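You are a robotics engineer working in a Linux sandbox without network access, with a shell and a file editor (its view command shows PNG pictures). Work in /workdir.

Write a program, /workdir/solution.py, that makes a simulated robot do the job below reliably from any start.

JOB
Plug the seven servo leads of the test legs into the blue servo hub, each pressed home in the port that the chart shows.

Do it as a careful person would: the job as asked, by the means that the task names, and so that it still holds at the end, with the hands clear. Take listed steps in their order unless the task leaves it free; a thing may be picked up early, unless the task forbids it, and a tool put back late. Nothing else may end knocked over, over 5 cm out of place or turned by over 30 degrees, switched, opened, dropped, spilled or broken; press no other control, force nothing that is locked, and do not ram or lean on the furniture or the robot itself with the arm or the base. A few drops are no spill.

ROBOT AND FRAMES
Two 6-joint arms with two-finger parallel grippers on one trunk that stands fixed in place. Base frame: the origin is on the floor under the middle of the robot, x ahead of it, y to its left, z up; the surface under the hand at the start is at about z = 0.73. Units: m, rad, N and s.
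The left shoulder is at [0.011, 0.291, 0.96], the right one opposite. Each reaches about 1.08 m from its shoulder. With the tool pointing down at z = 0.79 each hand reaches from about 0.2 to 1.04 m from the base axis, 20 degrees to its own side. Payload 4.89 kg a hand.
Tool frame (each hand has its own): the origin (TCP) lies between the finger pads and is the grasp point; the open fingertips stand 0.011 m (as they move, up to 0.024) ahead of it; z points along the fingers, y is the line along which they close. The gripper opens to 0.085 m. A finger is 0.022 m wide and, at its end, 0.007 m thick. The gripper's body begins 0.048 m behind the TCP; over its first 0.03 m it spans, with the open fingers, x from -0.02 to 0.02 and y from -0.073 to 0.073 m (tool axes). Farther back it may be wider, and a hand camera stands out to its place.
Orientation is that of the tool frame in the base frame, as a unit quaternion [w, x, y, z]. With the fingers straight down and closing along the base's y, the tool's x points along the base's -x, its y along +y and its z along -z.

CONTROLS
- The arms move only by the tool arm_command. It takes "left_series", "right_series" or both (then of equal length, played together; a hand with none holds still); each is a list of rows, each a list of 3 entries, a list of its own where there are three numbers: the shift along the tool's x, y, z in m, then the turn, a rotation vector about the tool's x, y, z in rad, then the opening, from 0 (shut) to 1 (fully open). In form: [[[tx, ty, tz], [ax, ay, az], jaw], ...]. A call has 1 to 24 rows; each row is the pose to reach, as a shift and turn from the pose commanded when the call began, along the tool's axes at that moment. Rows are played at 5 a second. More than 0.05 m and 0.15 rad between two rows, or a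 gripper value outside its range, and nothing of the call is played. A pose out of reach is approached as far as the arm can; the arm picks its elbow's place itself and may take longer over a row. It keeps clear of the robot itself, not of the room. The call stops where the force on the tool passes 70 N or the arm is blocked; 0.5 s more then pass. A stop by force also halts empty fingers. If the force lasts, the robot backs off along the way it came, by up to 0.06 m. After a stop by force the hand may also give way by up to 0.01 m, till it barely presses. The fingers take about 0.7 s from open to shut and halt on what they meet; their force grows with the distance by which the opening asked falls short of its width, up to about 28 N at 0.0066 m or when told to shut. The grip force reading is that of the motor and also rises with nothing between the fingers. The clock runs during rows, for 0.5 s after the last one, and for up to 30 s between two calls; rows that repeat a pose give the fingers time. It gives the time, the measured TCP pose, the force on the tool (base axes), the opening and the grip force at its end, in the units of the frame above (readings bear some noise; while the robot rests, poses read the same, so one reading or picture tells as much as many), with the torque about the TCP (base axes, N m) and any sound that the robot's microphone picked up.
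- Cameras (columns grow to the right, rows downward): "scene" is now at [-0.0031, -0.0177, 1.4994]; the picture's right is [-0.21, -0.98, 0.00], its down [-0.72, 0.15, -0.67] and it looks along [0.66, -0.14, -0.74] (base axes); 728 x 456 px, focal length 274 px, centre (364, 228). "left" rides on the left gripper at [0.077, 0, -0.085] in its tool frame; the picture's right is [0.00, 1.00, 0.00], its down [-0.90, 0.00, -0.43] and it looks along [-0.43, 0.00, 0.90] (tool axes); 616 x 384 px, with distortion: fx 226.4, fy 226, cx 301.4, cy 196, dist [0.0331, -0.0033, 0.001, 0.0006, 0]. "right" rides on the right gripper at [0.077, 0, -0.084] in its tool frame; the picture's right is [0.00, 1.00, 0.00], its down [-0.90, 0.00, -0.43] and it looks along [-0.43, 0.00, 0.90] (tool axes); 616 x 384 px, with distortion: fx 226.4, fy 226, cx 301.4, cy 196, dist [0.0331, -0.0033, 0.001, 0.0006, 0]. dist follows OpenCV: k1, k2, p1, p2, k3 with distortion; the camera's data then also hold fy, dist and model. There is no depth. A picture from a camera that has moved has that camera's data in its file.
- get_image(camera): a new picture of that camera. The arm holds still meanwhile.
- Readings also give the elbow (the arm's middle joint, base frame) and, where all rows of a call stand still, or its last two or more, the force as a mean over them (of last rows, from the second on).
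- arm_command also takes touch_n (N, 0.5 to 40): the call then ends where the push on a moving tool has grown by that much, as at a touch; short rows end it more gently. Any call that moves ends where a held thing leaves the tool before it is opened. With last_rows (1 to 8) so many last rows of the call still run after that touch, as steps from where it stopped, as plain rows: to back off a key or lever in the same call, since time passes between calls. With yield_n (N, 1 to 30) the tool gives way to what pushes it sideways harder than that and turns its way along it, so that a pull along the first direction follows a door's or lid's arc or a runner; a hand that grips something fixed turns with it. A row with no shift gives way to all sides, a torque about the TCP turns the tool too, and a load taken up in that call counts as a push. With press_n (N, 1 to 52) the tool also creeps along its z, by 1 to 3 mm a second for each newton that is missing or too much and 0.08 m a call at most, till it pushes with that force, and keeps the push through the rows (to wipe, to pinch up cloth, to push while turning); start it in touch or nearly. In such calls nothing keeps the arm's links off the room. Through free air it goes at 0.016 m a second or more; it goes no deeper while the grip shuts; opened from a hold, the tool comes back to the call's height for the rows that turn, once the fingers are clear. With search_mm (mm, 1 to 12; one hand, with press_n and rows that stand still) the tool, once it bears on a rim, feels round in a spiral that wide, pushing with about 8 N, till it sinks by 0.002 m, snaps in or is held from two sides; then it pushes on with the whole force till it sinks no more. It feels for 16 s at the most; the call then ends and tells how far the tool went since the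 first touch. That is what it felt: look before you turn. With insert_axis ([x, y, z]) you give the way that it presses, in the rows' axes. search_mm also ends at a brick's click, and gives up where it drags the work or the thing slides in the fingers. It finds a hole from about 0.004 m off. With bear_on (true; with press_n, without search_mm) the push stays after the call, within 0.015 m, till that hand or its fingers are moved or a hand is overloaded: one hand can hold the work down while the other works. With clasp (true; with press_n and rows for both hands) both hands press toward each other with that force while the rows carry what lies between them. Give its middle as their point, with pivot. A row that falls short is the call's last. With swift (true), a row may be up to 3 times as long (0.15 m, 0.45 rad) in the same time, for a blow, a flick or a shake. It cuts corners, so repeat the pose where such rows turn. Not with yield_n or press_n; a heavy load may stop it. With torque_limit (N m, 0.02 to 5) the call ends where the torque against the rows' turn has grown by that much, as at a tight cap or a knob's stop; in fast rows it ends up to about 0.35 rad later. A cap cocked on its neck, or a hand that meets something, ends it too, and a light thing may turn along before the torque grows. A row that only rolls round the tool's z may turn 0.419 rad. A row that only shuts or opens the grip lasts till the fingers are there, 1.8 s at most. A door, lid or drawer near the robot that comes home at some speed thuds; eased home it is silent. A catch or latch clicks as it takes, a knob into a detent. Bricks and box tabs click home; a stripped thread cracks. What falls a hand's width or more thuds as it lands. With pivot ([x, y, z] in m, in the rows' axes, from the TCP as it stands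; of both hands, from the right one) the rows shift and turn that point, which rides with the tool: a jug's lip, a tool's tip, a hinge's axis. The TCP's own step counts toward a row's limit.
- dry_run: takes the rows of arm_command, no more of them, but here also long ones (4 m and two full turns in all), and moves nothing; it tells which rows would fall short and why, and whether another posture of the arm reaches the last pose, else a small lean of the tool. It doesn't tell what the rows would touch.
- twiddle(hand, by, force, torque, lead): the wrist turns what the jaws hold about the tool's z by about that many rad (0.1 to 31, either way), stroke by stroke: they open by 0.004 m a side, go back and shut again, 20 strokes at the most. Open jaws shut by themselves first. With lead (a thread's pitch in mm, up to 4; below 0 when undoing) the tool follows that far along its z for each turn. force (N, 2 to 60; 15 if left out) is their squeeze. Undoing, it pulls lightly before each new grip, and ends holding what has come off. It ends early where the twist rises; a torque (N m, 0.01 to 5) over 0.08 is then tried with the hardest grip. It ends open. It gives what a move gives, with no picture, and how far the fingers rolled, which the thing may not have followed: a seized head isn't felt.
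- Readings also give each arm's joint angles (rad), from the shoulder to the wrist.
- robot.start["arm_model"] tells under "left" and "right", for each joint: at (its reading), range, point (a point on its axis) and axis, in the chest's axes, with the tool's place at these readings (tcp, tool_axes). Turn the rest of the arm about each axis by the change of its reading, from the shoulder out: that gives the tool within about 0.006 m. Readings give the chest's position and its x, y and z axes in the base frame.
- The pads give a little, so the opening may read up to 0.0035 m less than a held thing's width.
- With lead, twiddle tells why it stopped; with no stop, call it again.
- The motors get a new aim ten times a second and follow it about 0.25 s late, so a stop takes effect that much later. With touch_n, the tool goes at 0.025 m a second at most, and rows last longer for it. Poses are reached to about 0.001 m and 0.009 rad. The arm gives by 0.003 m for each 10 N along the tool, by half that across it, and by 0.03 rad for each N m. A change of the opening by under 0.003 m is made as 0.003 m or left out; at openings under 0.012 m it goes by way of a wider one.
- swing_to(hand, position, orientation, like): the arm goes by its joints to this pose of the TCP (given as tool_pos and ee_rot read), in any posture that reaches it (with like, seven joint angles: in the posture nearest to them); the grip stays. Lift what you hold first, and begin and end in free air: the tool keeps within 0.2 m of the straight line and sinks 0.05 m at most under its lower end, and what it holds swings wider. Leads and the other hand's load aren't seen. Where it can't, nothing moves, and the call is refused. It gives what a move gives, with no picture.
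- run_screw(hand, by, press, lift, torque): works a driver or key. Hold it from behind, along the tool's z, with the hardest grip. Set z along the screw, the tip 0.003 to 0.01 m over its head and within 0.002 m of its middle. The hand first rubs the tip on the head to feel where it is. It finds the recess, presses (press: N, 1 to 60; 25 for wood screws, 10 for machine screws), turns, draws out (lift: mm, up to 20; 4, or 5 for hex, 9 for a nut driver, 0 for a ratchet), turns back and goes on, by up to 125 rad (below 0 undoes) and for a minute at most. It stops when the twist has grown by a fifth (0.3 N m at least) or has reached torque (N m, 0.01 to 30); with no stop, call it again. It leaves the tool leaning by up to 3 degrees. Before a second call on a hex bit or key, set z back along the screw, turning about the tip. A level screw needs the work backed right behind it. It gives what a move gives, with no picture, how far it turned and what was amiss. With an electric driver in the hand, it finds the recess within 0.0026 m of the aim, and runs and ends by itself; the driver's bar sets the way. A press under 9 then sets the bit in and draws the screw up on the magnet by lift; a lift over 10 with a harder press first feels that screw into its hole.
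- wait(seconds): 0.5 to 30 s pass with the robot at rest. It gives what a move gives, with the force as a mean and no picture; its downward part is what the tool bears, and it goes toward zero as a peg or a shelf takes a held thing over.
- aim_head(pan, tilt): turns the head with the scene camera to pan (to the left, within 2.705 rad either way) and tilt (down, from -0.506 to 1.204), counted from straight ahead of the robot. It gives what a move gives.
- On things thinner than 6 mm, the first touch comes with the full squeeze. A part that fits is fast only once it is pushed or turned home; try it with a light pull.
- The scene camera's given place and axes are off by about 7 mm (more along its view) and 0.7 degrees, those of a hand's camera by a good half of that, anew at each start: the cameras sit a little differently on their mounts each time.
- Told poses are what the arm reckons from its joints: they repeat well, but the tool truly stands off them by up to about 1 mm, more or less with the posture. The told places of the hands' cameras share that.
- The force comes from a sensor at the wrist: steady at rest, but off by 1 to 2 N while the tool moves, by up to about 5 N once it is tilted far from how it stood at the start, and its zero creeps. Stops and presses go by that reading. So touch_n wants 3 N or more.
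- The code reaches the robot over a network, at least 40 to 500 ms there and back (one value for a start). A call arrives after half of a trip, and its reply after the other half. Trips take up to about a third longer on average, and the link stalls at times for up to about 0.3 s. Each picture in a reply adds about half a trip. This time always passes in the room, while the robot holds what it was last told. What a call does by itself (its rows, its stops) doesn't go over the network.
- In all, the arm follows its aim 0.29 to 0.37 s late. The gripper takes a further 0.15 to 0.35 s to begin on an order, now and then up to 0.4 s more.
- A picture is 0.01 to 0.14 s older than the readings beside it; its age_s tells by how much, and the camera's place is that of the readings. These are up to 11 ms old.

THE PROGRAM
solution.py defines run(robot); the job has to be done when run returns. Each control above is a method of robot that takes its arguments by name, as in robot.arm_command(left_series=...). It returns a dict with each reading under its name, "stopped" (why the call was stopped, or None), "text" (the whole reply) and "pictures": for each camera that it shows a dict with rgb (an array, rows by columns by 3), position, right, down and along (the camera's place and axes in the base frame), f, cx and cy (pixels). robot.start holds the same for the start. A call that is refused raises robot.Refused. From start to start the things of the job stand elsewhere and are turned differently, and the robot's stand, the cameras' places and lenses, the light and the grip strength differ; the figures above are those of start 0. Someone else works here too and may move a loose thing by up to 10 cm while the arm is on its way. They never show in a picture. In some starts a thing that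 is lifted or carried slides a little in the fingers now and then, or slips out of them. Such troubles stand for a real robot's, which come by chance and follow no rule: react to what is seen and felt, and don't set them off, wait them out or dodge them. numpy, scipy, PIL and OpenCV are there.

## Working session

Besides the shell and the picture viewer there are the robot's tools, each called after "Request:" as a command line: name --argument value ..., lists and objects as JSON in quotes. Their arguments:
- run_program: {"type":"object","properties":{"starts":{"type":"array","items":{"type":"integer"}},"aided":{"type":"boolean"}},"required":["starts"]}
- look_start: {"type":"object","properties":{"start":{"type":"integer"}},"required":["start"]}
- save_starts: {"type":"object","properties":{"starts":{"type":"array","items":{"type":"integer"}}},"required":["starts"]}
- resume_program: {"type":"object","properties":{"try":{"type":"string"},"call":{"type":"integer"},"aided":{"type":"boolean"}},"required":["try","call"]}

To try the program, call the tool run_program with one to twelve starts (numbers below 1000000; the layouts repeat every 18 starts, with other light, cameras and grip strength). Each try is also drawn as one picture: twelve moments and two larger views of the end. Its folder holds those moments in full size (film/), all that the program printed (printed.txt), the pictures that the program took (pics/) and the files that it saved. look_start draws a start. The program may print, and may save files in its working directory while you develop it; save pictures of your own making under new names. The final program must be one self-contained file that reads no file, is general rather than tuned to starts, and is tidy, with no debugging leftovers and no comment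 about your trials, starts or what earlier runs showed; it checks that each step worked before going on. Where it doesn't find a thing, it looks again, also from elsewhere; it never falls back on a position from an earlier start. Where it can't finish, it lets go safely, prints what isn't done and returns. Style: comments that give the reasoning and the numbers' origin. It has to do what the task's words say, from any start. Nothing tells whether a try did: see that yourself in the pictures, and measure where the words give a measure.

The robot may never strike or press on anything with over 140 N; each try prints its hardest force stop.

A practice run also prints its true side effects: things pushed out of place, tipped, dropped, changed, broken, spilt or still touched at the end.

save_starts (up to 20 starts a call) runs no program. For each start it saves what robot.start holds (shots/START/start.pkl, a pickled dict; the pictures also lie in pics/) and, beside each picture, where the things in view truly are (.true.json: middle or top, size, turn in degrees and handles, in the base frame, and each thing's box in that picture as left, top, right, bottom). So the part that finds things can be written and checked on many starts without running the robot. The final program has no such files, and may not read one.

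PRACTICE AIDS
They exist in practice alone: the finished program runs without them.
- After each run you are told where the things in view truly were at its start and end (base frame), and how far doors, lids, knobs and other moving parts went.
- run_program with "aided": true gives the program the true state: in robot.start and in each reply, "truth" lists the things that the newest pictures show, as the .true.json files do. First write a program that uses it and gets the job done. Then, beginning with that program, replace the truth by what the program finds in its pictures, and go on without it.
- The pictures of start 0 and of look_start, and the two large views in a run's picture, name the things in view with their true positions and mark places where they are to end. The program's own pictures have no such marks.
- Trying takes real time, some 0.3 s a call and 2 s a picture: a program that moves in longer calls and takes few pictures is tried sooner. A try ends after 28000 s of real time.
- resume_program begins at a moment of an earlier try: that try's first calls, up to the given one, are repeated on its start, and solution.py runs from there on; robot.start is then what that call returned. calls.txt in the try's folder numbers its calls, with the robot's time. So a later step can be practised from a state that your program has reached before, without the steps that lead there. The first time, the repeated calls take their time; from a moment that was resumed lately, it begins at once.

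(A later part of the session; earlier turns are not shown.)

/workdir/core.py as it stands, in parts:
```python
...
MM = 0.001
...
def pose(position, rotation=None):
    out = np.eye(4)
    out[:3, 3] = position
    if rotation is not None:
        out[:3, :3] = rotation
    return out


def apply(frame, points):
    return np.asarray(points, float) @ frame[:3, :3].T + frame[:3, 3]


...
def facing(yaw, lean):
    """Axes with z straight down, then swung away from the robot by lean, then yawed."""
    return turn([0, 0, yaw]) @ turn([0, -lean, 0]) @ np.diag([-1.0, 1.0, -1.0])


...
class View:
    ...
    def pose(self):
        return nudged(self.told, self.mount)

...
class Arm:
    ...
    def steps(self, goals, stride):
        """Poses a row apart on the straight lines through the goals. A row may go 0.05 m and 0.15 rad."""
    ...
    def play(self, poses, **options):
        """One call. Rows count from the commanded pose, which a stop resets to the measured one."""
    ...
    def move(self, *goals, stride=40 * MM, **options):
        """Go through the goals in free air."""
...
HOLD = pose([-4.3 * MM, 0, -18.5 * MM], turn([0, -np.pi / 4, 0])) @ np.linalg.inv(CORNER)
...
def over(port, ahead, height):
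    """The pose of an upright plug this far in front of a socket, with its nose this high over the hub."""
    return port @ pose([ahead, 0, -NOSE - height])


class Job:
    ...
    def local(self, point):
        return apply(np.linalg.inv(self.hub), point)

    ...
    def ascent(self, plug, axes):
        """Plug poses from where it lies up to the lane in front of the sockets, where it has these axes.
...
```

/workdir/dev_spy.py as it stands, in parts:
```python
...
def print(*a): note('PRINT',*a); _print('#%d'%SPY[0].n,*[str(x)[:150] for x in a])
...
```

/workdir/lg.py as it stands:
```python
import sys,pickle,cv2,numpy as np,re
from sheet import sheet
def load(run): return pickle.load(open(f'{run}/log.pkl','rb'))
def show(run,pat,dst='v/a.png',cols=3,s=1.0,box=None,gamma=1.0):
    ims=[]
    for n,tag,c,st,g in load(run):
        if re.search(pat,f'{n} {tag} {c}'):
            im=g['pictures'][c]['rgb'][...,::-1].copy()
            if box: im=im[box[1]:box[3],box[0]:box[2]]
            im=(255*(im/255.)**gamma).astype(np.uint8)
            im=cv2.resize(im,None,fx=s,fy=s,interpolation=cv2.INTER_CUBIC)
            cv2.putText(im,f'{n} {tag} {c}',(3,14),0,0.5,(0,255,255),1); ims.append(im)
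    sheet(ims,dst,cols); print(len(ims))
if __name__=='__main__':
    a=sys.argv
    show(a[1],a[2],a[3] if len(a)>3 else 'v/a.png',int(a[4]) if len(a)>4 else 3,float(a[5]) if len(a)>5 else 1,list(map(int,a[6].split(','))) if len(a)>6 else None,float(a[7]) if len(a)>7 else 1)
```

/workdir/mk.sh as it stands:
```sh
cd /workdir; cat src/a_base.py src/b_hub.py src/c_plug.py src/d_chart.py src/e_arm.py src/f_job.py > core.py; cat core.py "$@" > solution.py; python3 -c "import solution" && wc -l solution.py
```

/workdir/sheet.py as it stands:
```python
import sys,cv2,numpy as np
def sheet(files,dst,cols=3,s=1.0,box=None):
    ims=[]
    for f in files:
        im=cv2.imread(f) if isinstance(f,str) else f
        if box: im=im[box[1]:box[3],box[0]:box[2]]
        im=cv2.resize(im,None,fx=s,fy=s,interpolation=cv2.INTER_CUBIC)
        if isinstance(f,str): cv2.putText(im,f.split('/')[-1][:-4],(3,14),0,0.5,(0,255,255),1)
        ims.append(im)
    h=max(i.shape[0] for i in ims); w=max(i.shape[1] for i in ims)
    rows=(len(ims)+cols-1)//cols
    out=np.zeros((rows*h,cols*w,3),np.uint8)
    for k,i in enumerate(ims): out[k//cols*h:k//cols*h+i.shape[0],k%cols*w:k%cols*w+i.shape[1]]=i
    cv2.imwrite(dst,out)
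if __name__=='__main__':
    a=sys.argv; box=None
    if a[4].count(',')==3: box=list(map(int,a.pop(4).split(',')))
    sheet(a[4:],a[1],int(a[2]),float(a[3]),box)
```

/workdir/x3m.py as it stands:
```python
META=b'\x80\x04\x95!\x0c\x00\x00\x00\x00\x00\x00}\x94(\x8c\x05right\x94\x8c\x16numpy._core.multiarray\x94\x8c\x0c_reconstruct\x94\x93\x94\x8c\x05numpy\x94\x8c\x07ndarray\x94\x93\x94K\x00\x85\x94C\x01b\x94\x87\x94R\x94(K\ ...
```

View /workdir/v/a.png

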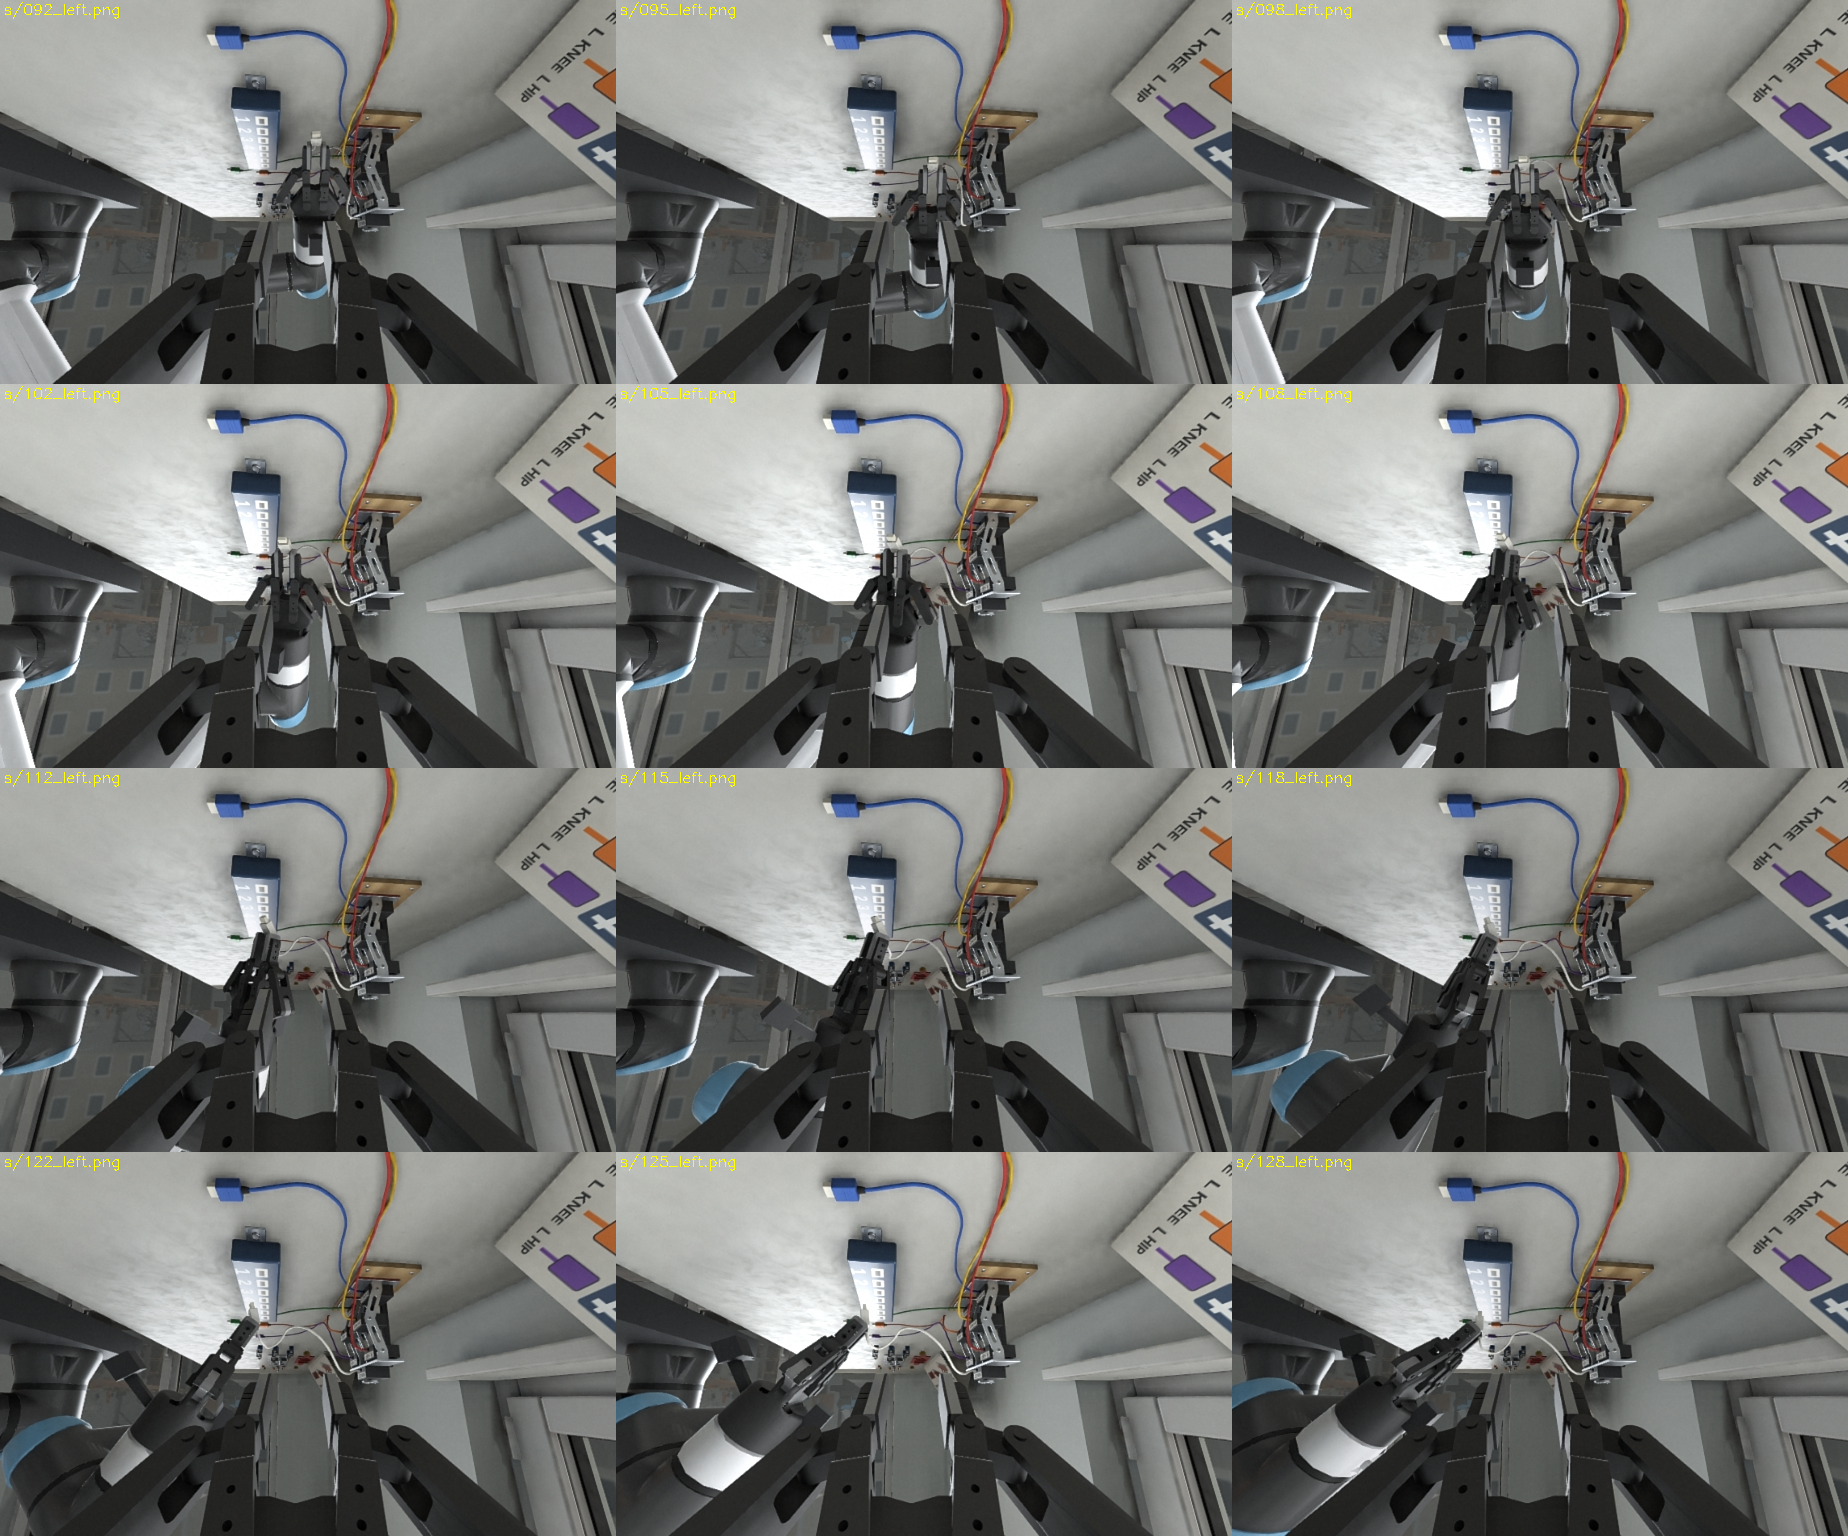

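```bash
cd /workdir && cat > x3.py <<'EOF'

import pickle
np.set_printoptions(precision=1,suppress=True,linewidth=200)
def run(robot):
    M=pickle.loads(META)
    J=Job(robot); arm=J.right; arm.jaw=0
    J.legs,J.furniture,J.ports,J.seen,J.rests=M['state']; J.hub=J.left.hub=M['left'][0]; J.right.hub=M['right'][0]
    print(robot.start['text'][:1500])
    J.left.move(pose(apply(J.hub,[-0.1,0.4,0.24]),facing(-0.6,0.3)),pose(apply(J.hub,[0.03,0.22,0.15]),facing(-1.45,0.9)))
    robot.get_image(camera='left'); robot.get_image(camera='right'); robot.get_image(camera='scene')
    J.left.move(pose(apply(J.hub,[0.05,0.16,0.22]),facing(-1.45,0.5)))
    robot.get_image(camera='left')
EOF
sh mk.sh x3m.py x3.py
```

```text
1421 solution.py
```

Request:
resume_program --try "020_start2" --call 72 --aided true

```text
start 2: the program ran to its end; ended at 134 s after 6 calls; force stops 1, the hardest at 92 N; side effects: wr waist plug is still touched; wr waist lead is still touched; picture: runs/022_start2/film.png
truly, at the start (base frame, m): red lead middle [0.662, 0.026, 0.759]; red plug middle [0.516, 0.137, 0.735], turned 96.0 degrees; yellow lead middle [0.663, 0.003, 0.747]; yellow plug middle [0.55, 0.08, 0.735], turned 89.0 degrees; blue lead middle [0.643, -0.026, 0.735]; blue plug middle [0.53, 0.03, 0.735], turned 98.0 degrees; white lead middle [0.675, -0.151, 0.779]; white plug middle [0.644, -0.088, 0.735], turned 8.0 degrees; green lead middle [0.609, -0.262, 0.737]; green plug middle [0.479, -0.34, 0.735], turned 86.0 degrees; orange lead middle [0.667, -0.293, 0.747]; orange plug middle [0.548, -0.352, 0.735], turned 98.0 degrees; purple lead middle [0.665, -0.334, 0.76]; purple plug middle [0.532, -0.463, 0.735], turned 85.0 degrees; port chart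 middle [0.841, 0.177, 0.815], turned -69.0 degrees; mini servo middle [0.642, -0.61, 0.749], turned -82.0 degrees
truly, at the end (base frame, m): red lead middle [0.659, 0.012, 0.757]; red plug middle [0.518, 0.136, 0.735], turned 88.0 degrees; yellow lead middle [0.662, 0.002, 0.747]; yellow plug middle [0.55, 0.08, 0.735], turned 89.0 degrees; blue lead middle [0.643, -0.026, 0.735]; blue plug middle [0.53, 0.03, 0.735], turned 98.0 degrees; white lead middle [0.624, -0.098, 0.888]; white plug middle [0.582, -0.097, 0.806], turned 56.0 degrees; green lead middle [0.609, -0.262, 0.737]; green plug middle [0.479, -0.34, 0.735], turned 86.0 degrees; orange lead middle [0.667, -0.293, 0.747]; orange plug middle [0.548, -0.352, 0.735], turned 98.0 degrees; purple lead middle [0.665, -0.334, 0.76]; purple plug middle [0.532, -0.463, 0.735], turned 85.0 degrees; port chart middle [0.841, 0.177, 0.815], turned -69.0 degrees
time_s: 126.7
left_tool_pos: [0.481, 0.3999, 1.0197]
left_ee_rot: [-0.001, 0.0, 1.0, 0.001]
left_wrist_force: [0.0, 0.0, -0.8]
left_torque: [-0.01, -0.01, -0.03]
left_opening: 0.0304
left_gripper_force: 0.0
left_joint angles: [-0.274, -0.176, 0.0, 2.049, 1.873, 1.573, -0.274]
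left_elbow: [-0.0099, 0.3929, 1.378]
right_tool_pos: [0.574, -0.1022, 0.8378]
right_ee_rot: [0.09, 0.302, 0.942, 0.117]
right_wrist_force: [4.9, -3.2, -1.6]
right_torque: [0.26, 0.48, -0.13]
right_opening: 0.0151
right_gripper_force: 27.6
right_joint angles: [0.295, 0.426, 0.0, 2.04, 2.749, 1.484, 0.929]
right_elbow: [0.2259, -0.362, 1.3468]
right joints allow a turn about the tool's z of: [2.094, -3.84]
chest position: [0.0002, -0.0001, 0.96]
chest axes: [[1.0, 0.0, -0.0002], [0.0, 1.0, 0.0001], [0.0002, -0.0001, 1.0]]
head pan, tilt: [-0.18, 0.862]
stops so far: 1, the hardest at 92 N
stopped in row 19 (right hand): the force on the tool passed its limit at 92 N (the readings are from after the stop); the commanded pose is now the measured one
```

```bash
cd /workdir && python3 - <<'EOF'
import glob,cv2
from sheet import sheet
fs=sorted(glob.glob('/workdir/runs/022_start2/pics/*.png'))[-4:]
ims=[]
for f in fs:
    im=cv2.imread(f); im=cv2.resize(im,(924,576),interpolation=cv2.INTER_CUBIC); cv2.putText(im,f[-14:],(3,14),0,0.5,(0,255,255),1); ims.append(im)
sheet(ims,'/workdir/v/a.png',2)
EOF
```

```text
(no output)
```

View /workdir/v/a.png

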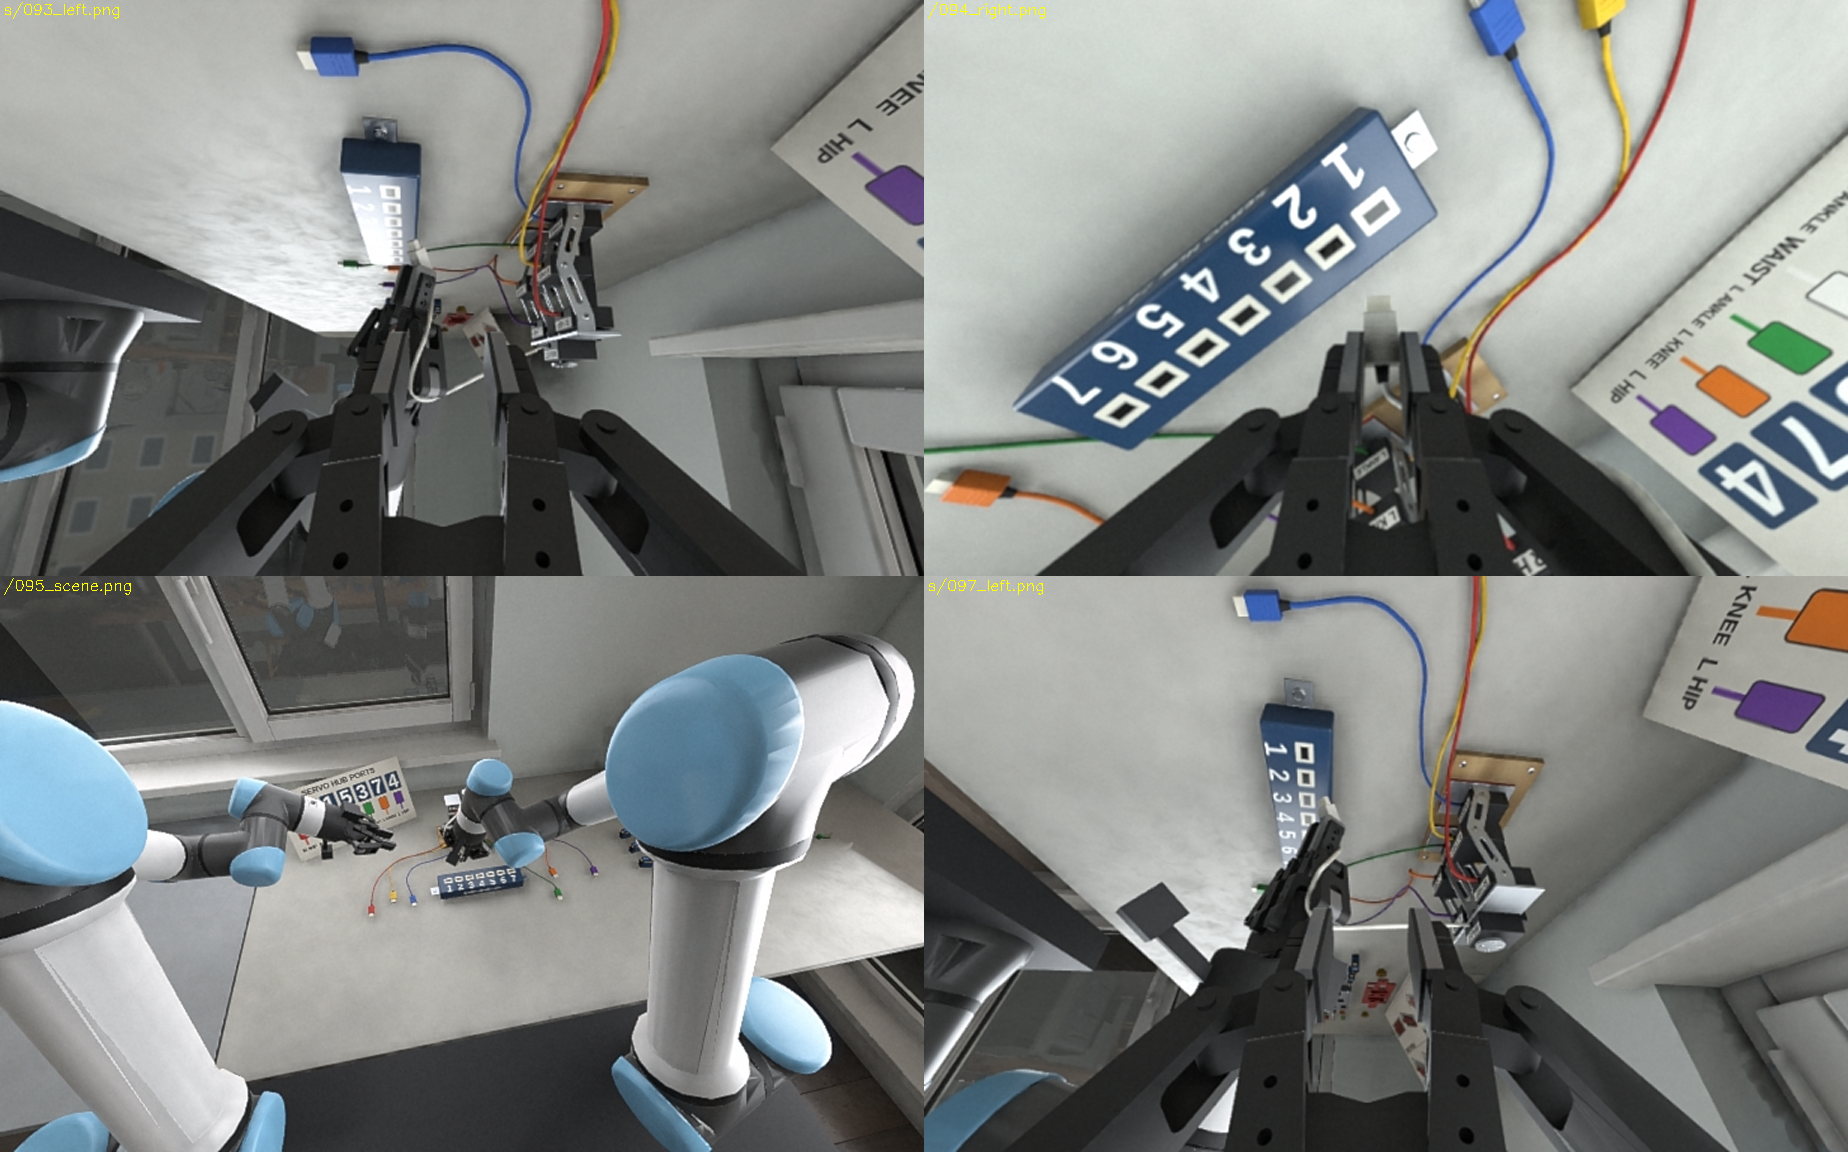

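```bash
cd /workdir && cat > x3.py <<'EOF'

import pickle
np.set_printoptions(precision=1,suppress=True,linewidth=200)
def run(robot):
    M=pickle.loads(META)
    J=Job(robot); arm=J.right; arm.jaw=0
    J.legs,J.furniture,J.ports,J.seen,J.rests=M['state']; J.hub=J.left.hub=M['left'][0]; J.right.hub=M['right'][0]
    port=arm.port(4); hold=HOLD; plug=arm.pose@np.linalg.inv(HOLD)
    J.left.jaw=1
    J.left.move(pose(apply(J.hub,[-0.1,0.4,0.24]),facing(-0.6,0.3)),pose(apply(J.hub,[0.09,0.19,0.16]),facing(-1.57,1.15)))
    idle=arm.force
    P=arm.steps([e@hold for e in J.ascent(plug,port[:3,:3])+[over(port,0.02,0.047)]],25*MM)
    robot.get_image(camera='left')
    last=0
    for k in (4,6,9,12,15,18):
        try: arm.play(P[last:k])
        except Stopped as w: print(w); robot.get_image(camera='left');  break
        last=k
        g=robot.get_image(camera='left')
        p=arm.pose@np.linalg.inv(hold)
        print(k,1e3*J.local(p[:3,3]),arm.force-idle)
        if np.linalg.norm(arm.force-idle)>25: break
EOF
sh mk.sh x3m.py x3.py
cat > sh.py <<'EOF'
import glob,cv2,sys
from sheet import sheet
d=sorted(glob.glob('/workdir/runs/*'))[-1]
fs=sorted(glob.glob(d+'/pics/*'+sys.argv[1]+'.png'))[-int(sys.argv[2]):]
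b=list(map(int,sys.argv[3].split(','))); s=float(sys.argv[4])
ims=[]
for f in fs:
    im=cv2.imread(f)[b[1]:b[3],b[0]:b[2]]; im=cv2.resize(im,None,fx=s,fy=s,interpolation=cv2.INTER_CUBIC)
    if len(sys.argv)>6: im=cv2.rotate(im,cv2.ROTATE_180)
    cv2.putText(im,f[-14:],(3,14),0,0.5,(0,255,255),1); ims.append(im)
sheet(ims,'/workdir/v/a.png',int(sys.argv[5]))
EOF
```

```text
1431 solution.py
```

Request:
resume_program --try "020_start2" --call 71 --aided true

```text
start 2: the program ran to its end; ended at 138 s after 14 calls; force stops 0; side effects: wr waist plug is still touched; picture: runs/023_start2/film.png
truly, at the start (base frame, m): red lead middle [0.662, 0.026, 0.759]; red plug middle [0.516, 0.137, 0.735], turned 96.0 degrees; yellow lead middle [0.663, 0.003, 0.747]; yellow plug middle [0.55, 0.08, 0.735], turned 89.0 degrees; blue lead middle [0.643, -0.026, 0.735]; blue plug middle [0.53, 0.03, 0.735], turned 98.0 degrees; white lead middle [0.675, -0.151, 0.779]; white plug middle [0.644, -0.088, 0.735], turned 8.0 degrees; green lead middle [0.609, -0.262, 0.737]; green plug middle [0.479, -0.34, 0.735], turned 86.0 degrees; orange lead middle [0.667, -0.293, 0.747]; orange plug middle [0.548, -0.352, 0.735], turned 98.0 degrees; purple lead middle [0.665, -0.334, 0.76]; purple plug middle [0.532, -0.463, 0.735], turned 85.0 degrees; port chart middle [0.841, 0.177, 0.815], turned -69.0 degrees; mini servo middle [0.642, -0.61, 0.749], turned -82.0 degrees
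truly, at the end (base frame, m): red lead middle [0.659, 0.011, 0.757]; red plug middle [0.518, 0.136, 0.735], turned 88.0 degrees; yellow lead middle [0.662, 0.002, 0.747]; yellow plug middle [0.55, 0.08, 0.735], turned 89.0 degrees; blue lead middle [0.643, -0.026, 0.735]; blue plug middle [0.53, 0.03, 0.735], turned 98.0 degrees; white lead middle [0.625, -0.126, 0.844]; white plug middle [0.553, -0.083, 0.813], turned 67.0 degrees; green lead middle [0.609, -0.262, 0.737]; green plug middle [0.479, -0.34, 0.735], turned 86.0 degrees; orange lead middle [0.667, -0.293, 0.747]; orange plug middle [0.548, -0.352, 0.735], turned 98.0 degrees; purple lead middle [0.665, -0.334, 0.76]; purple plug middle [0.532, -0.463, 0.735], turned 85.0 degrees; port chart middle [0.841, 0.177, 0.815], turned -69.0 degrees
4 [74.3 72.7 49.6] [ 1.9  0.7 -2.3]
6 [40.1 72.7 49.5] [ 2.   1.3 -1.3]
9 [25.8 72.4 47. ] [ 2.2  0.4 -0.9]
12 [13.2 71.5 44.6] [ 3.2  0.7 -0.6]
15 [ 2.8 69.8 45.3] [3.1 0.8 0. ]
18 [-6.  69.3 48.1] [4.8 1.  0.9]
```

```bash
cd /workdir && python3 sh.py left 7 130,50,450,330 1.5 4 r
```

```text
(no output)
```

View /workdir/v/a.png

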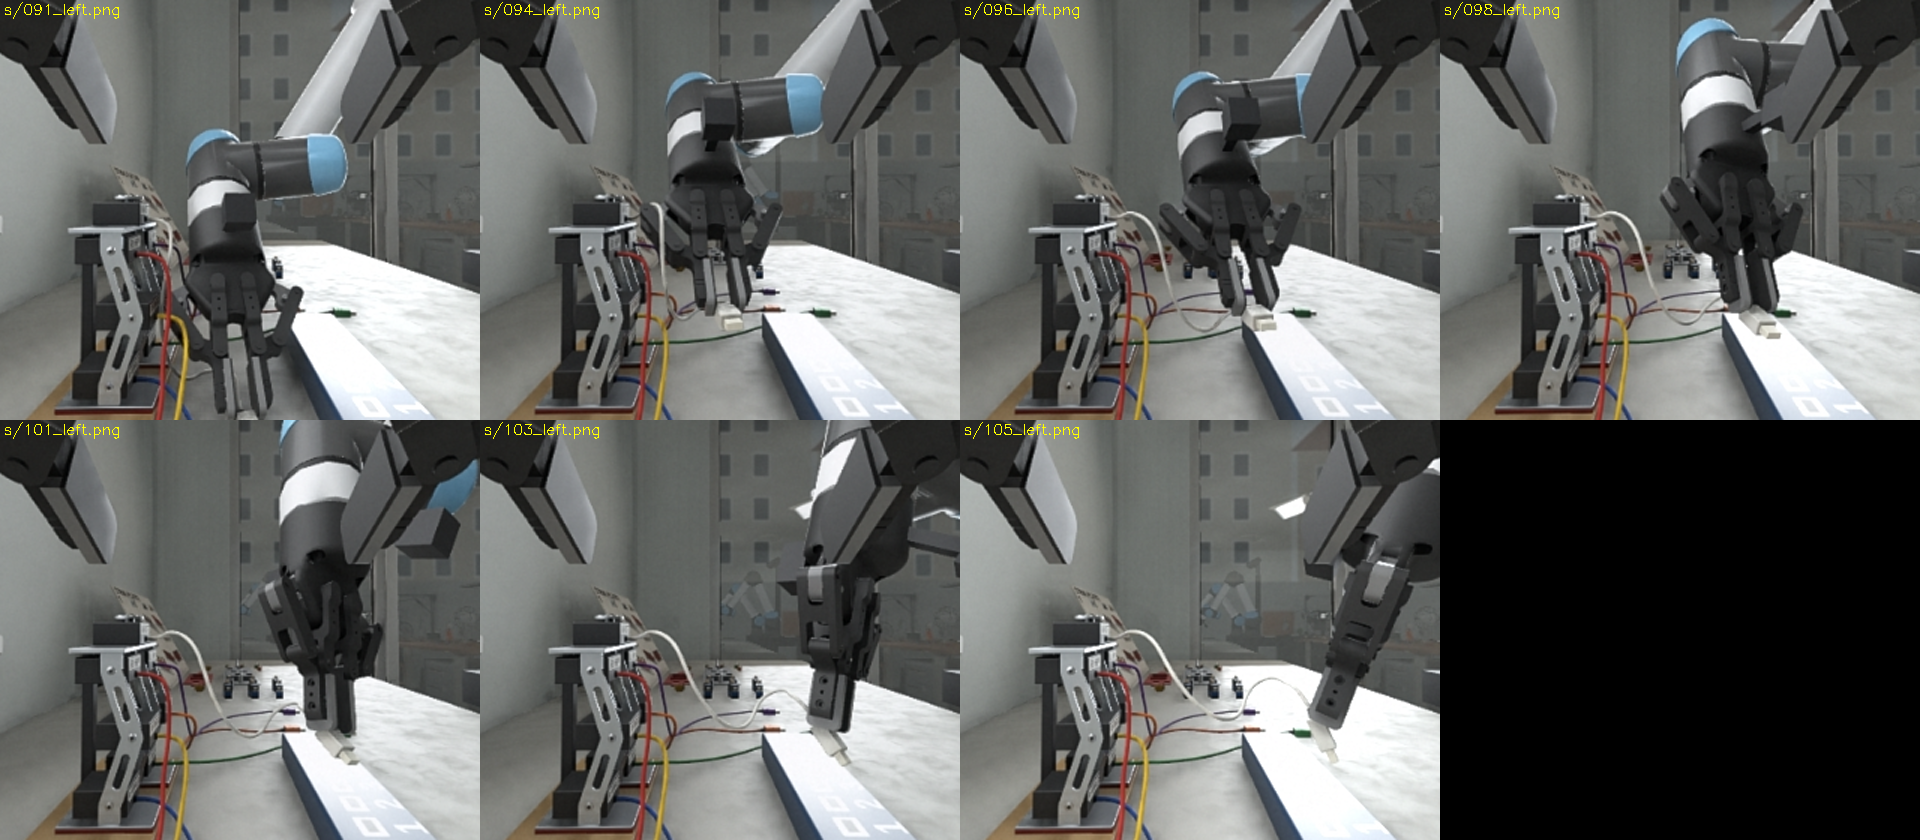

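```bash
cd /workdir && awk -F'[# ]' '$2>=50 && $2<=100' runs/020_start12/detail.txt | grep -v bear | cut -c1-200; awk -F'[# ]' '$2>=100 && $2<=185' runs/020_start16/detail.txt | cut -c1-200;  python3 lg.py runs/020_start12 '^(6\d|7\d|8\d|9\d) white' v/a.png 3 1.0; python3 lg.py runs/020_start16 '^(1[0-8]\d) green (pick|regard)' v/b.png 3 2.0 150,100,460,384 0.7
```

```text
#55 find_lying white 0.69 c [0.6856 0.0246 0.7363] yaw 8 tilt 90 up 1.00
#55 find_tumbled white 0.72 c [0.6862 0.0249 0.7367] yaw 8 tilt 93 up 0.98
#55 white located c [0.6856 0.0246 0.7363] yaw 8 tilt 90 up 1.00 truth [0.685, 0.024, 0.735] yaw 8.0 tilt 90
#64 white laid out from c [0.6856 0.0246 0.7363] yaw 8 tilt 90 up 1.00 to c [0.6788 0.0227 0.7363] yaw 0 tilt 90 up  right
#68 find_between_fingers white 0.75 c [0.6792 0.0147 0.7365] yaw 5 tilt 90 up 1.00
#70 find_between_fingers white 0.70 c [0.6809 0.0067 0.7365] yaw 10 tilt 90 up 1.00
#72 find_between_fingers white 0.67 c [0.6799 0.0017 0.7365] yaw 13 tilt 90 up 1.00
#74 heard None stop stopped in row 2 (right hand): the force on the tool changed by as much as was asked; the commanded pose now lies on the
#74 PRINT white plug: the fingers cannot get down beside it
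#81 find_lying white 0.68 c [ 0.68   -0.0009  0.7363] yaw 15 tilt 90 up 1.00
#81 find_tumbled white 0.71 c [ 0.6811 -0.0007  0.7351] yaw 15 tilt 91 up 0.97
#81 white located c [ 0.68   -0.0009  0.7363] yaw 15 tilt 90 up 1.00 truth [0.679, -0.001, 0.735] yaw 15.0 tilt 90
#89 PRINT white laid out from c [ 0.68   -0.0009  0.7363] yaw 15 tilt 90 up 1.00 to c [0.6788 0.0227 0.7363] yaw 0 tilt 90 up  right
#93 find_between_fingers white 0.73 c [0.6793 0.0206 0.7365] yaw 3 tilt 90 up 1.00
#96 white picked c [0.6793 0.0206 0.7365] yaw 3 tilt 90 up 1.00 truth [0.679, 0.022, 0.735] yaw 3.0 tilt 90 hold [0.0494 0.     0.0223] right 0.0149
#100   fit regard 0.33
#100 white regard [ 0.0494  0.9562 -1.6074] c [ 0.5925 -0.0301  0.8031] yaw 256 tilt 0 up -0.00 truth [0.593, -0.029, 0.802] yaw 90.0 tilt 0
#100 green picked c [ 0.5753 -0.1843  0.7359] yaw 91 tilt 90 up 1.00 truth [0.575, -0.183, 0.735] yaw 90.0 tilt 90 hold [-0.6056  0.      0.1098] right 0.0152
#104   fit regard 0.28
#104 green regard [-0.6056  0.8594 -1.4437] c [0.5921 0.0256 0.8025] yaw -25 tilt 0 up -0.00 truth [0.593, 0.026, 0.801] yaw 89.0 tilt 14
#106   bear [-14.3  -0.1   9. ] [ 0.  -0.1  6.8]
#106 touch 1.0 slide 2.5
#109   bear [-0.1 -0.3  8.9] [ 0.  -0.5  4.3]
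#110   bear [ 0.1 -0.3  8.8] [-1.2 -2.  13. ]
#111   bear [ 0.5 -0.2  8.7] [ 1.2 -2.7 19.5]
#112   bear [ 0.5 -0.1  8. ] [ 1.8  0.8 21.3]
#113   bear [ 1.2 -0.   7.4] [ 1.  -0.1 20.2]
#114   bear [ 2.3 -0.1  6. ] [ 3.5 -0.6 25.2]
#115   bear [ 2.7 -0.1  5. ] [ 4.1 -0.3 27.1]
#116   bear [ 3.2 -0.2  4.2] [ 2.8 -0.4 26.8]
#117   bear [ 4.3 -0.2  3.9] [ 3.  -0.6 29. ]
#118   bear [ 4.5 -0.1  3.8] [ 3.6 -0.4 28.6]
#119   bear [ 4.  -0.2  3.8] [ 1.8 -0.2  1.7]
#123   fit regard 0.27
#123 green regard [-0.6056  0.7716  2.6491] c [0.5918 0.0264 0.8079] yaw 234 tilt 0 up -0.00 truth [0.592, 0.027, 0.806] yaw 90.0 tilt 21
#125   bear [-14.    0.7   8.5] [-0.5 -0.6  6.1]
#125 touch 0.5 slide -2.1
#128   bear [-1.   0.2  8.5] [-0.8  1.4  8.4]
#129   bear [-1.1  0.2  8.5] [-1.5 -2.2 14.7]
#130   bear [-1.1  0.2  8.6] [-1.4 -0.4 23.4]
#131   bear [-1.6  0.2  8.6] [-0.1 -0.3  2.6]
#134   bear [ 1.6 -0.   8.6] [ 0.  -2.   8.5]
#135   bear [ 1.5 -0.   8.4] [-0.7 -3.  14.2]
#136   bear [2.  0.1 8.3] [ 0.4 -1.2 22.4]
#137   bear [2.3 0.1 8.1] [ 1.  -1.  21.8]
#138   bear [ 2.8 -0.1  8.2] [ 1.2 -0.7  2.3]
#141   bear [-2.8  0.3  8.2] [-3.2 -1.5  6.1]
#142   bear [-2.8  0.3  8.1] [-2.  -2.5 14.5]
#143   bear [-2.8  0.3  8.2] [-1.6 -0.4 20.5]
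#144   bear [-2.6  0.3  8.2] [ 0.  -0.5  2.5]
#147   bear [3.7 0.1 7.5] [ 0.5 -0.5  4.9]
#148   bear [3.9 0.1 7.5] [-0.4 -1.7 12.9]
#149   bear [4.1 0.1 7.4] [-0.1 -0.1 21. ]
#150   bear [4.4 0.1 7.3] [ 0.8  0.4 20.3]
#151   bear [5. 0. 7.] [0.7 0.  0.9]
#154   bear [-4.1 -0.3  8.2] [-0.7 -0.8  6.5]
#155   bear [-3.9  0.   8.1] [-1.5 -1.4 13.9]
#156   bear [-4.1  0.5  8.3] [ 0.  -2.2 20.4]
#157   bear [-3.9  0.5  8.4] [-0.4 -0.3  2.9]
#159 PRINT green plug: it does not go in; laying it down for a new grip
#162 heard None stop stopped in row 3 (right hand): the force on the tool changed by as much as was asked; the commanded pose now lies on the
#165 find_between_fingers green 0.61 c [ 0.5722 -0.185   0.7359] yaw 98 tilt 90 up 1.00
#168 green picked c [ 0.5722 -0.185   0.7359] yaw 98 tilt 90 up 1.00 truth [0.572, -0.184, 0.736] yaw 97.0 tilt 90 hold [-0.5056  0.     -0.4359] right 0.0152
#172   fit regard 0.29
#172 green regard [-0.5056  1.0043  0.1745] c [0.5924 0.0253 0.8043] yaw 195 tilt 0 up -0.00 truth [0.593, 0.027, 0.803] yaw 90.0 tilt 0
#174   bear [-13.4   0.6   8.4] [-0.5 -0.9  4.2]
#174 touch 0.3 slide 0.2
#177   bear [-0.4  0.6  7.1] [ 0.2 -1.   3.9]
#178   bear [-0.4  0.3  6.7] [-0.8 -2.7 12.2]
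#179   bear [-0.1  0.1  4.1] [-0.9 -3.1 14.5]
#180 heard snap stop None
#180   bear [-0.3  0.   0.4] [-0.4 -0.1 14.6]
#181   bear [-0.4 -0.1  0.3] [-1.1 -0.8 20.7]
#182   bear [-0.3 -0.   0.4] [ 1.2 -0.6  3.2]
#183   fit regard 0.20
#183 green regard [-0.5056  0.5248  0.0907] c [0.6055 0.0274 0.7712] yaw -72 tilt 0 up -0.00 truth [0.606, 0.028, 0.77] yaw 90.0 tilt 0
#183 rise -0.0
#185 let go 0.018
6
5
```

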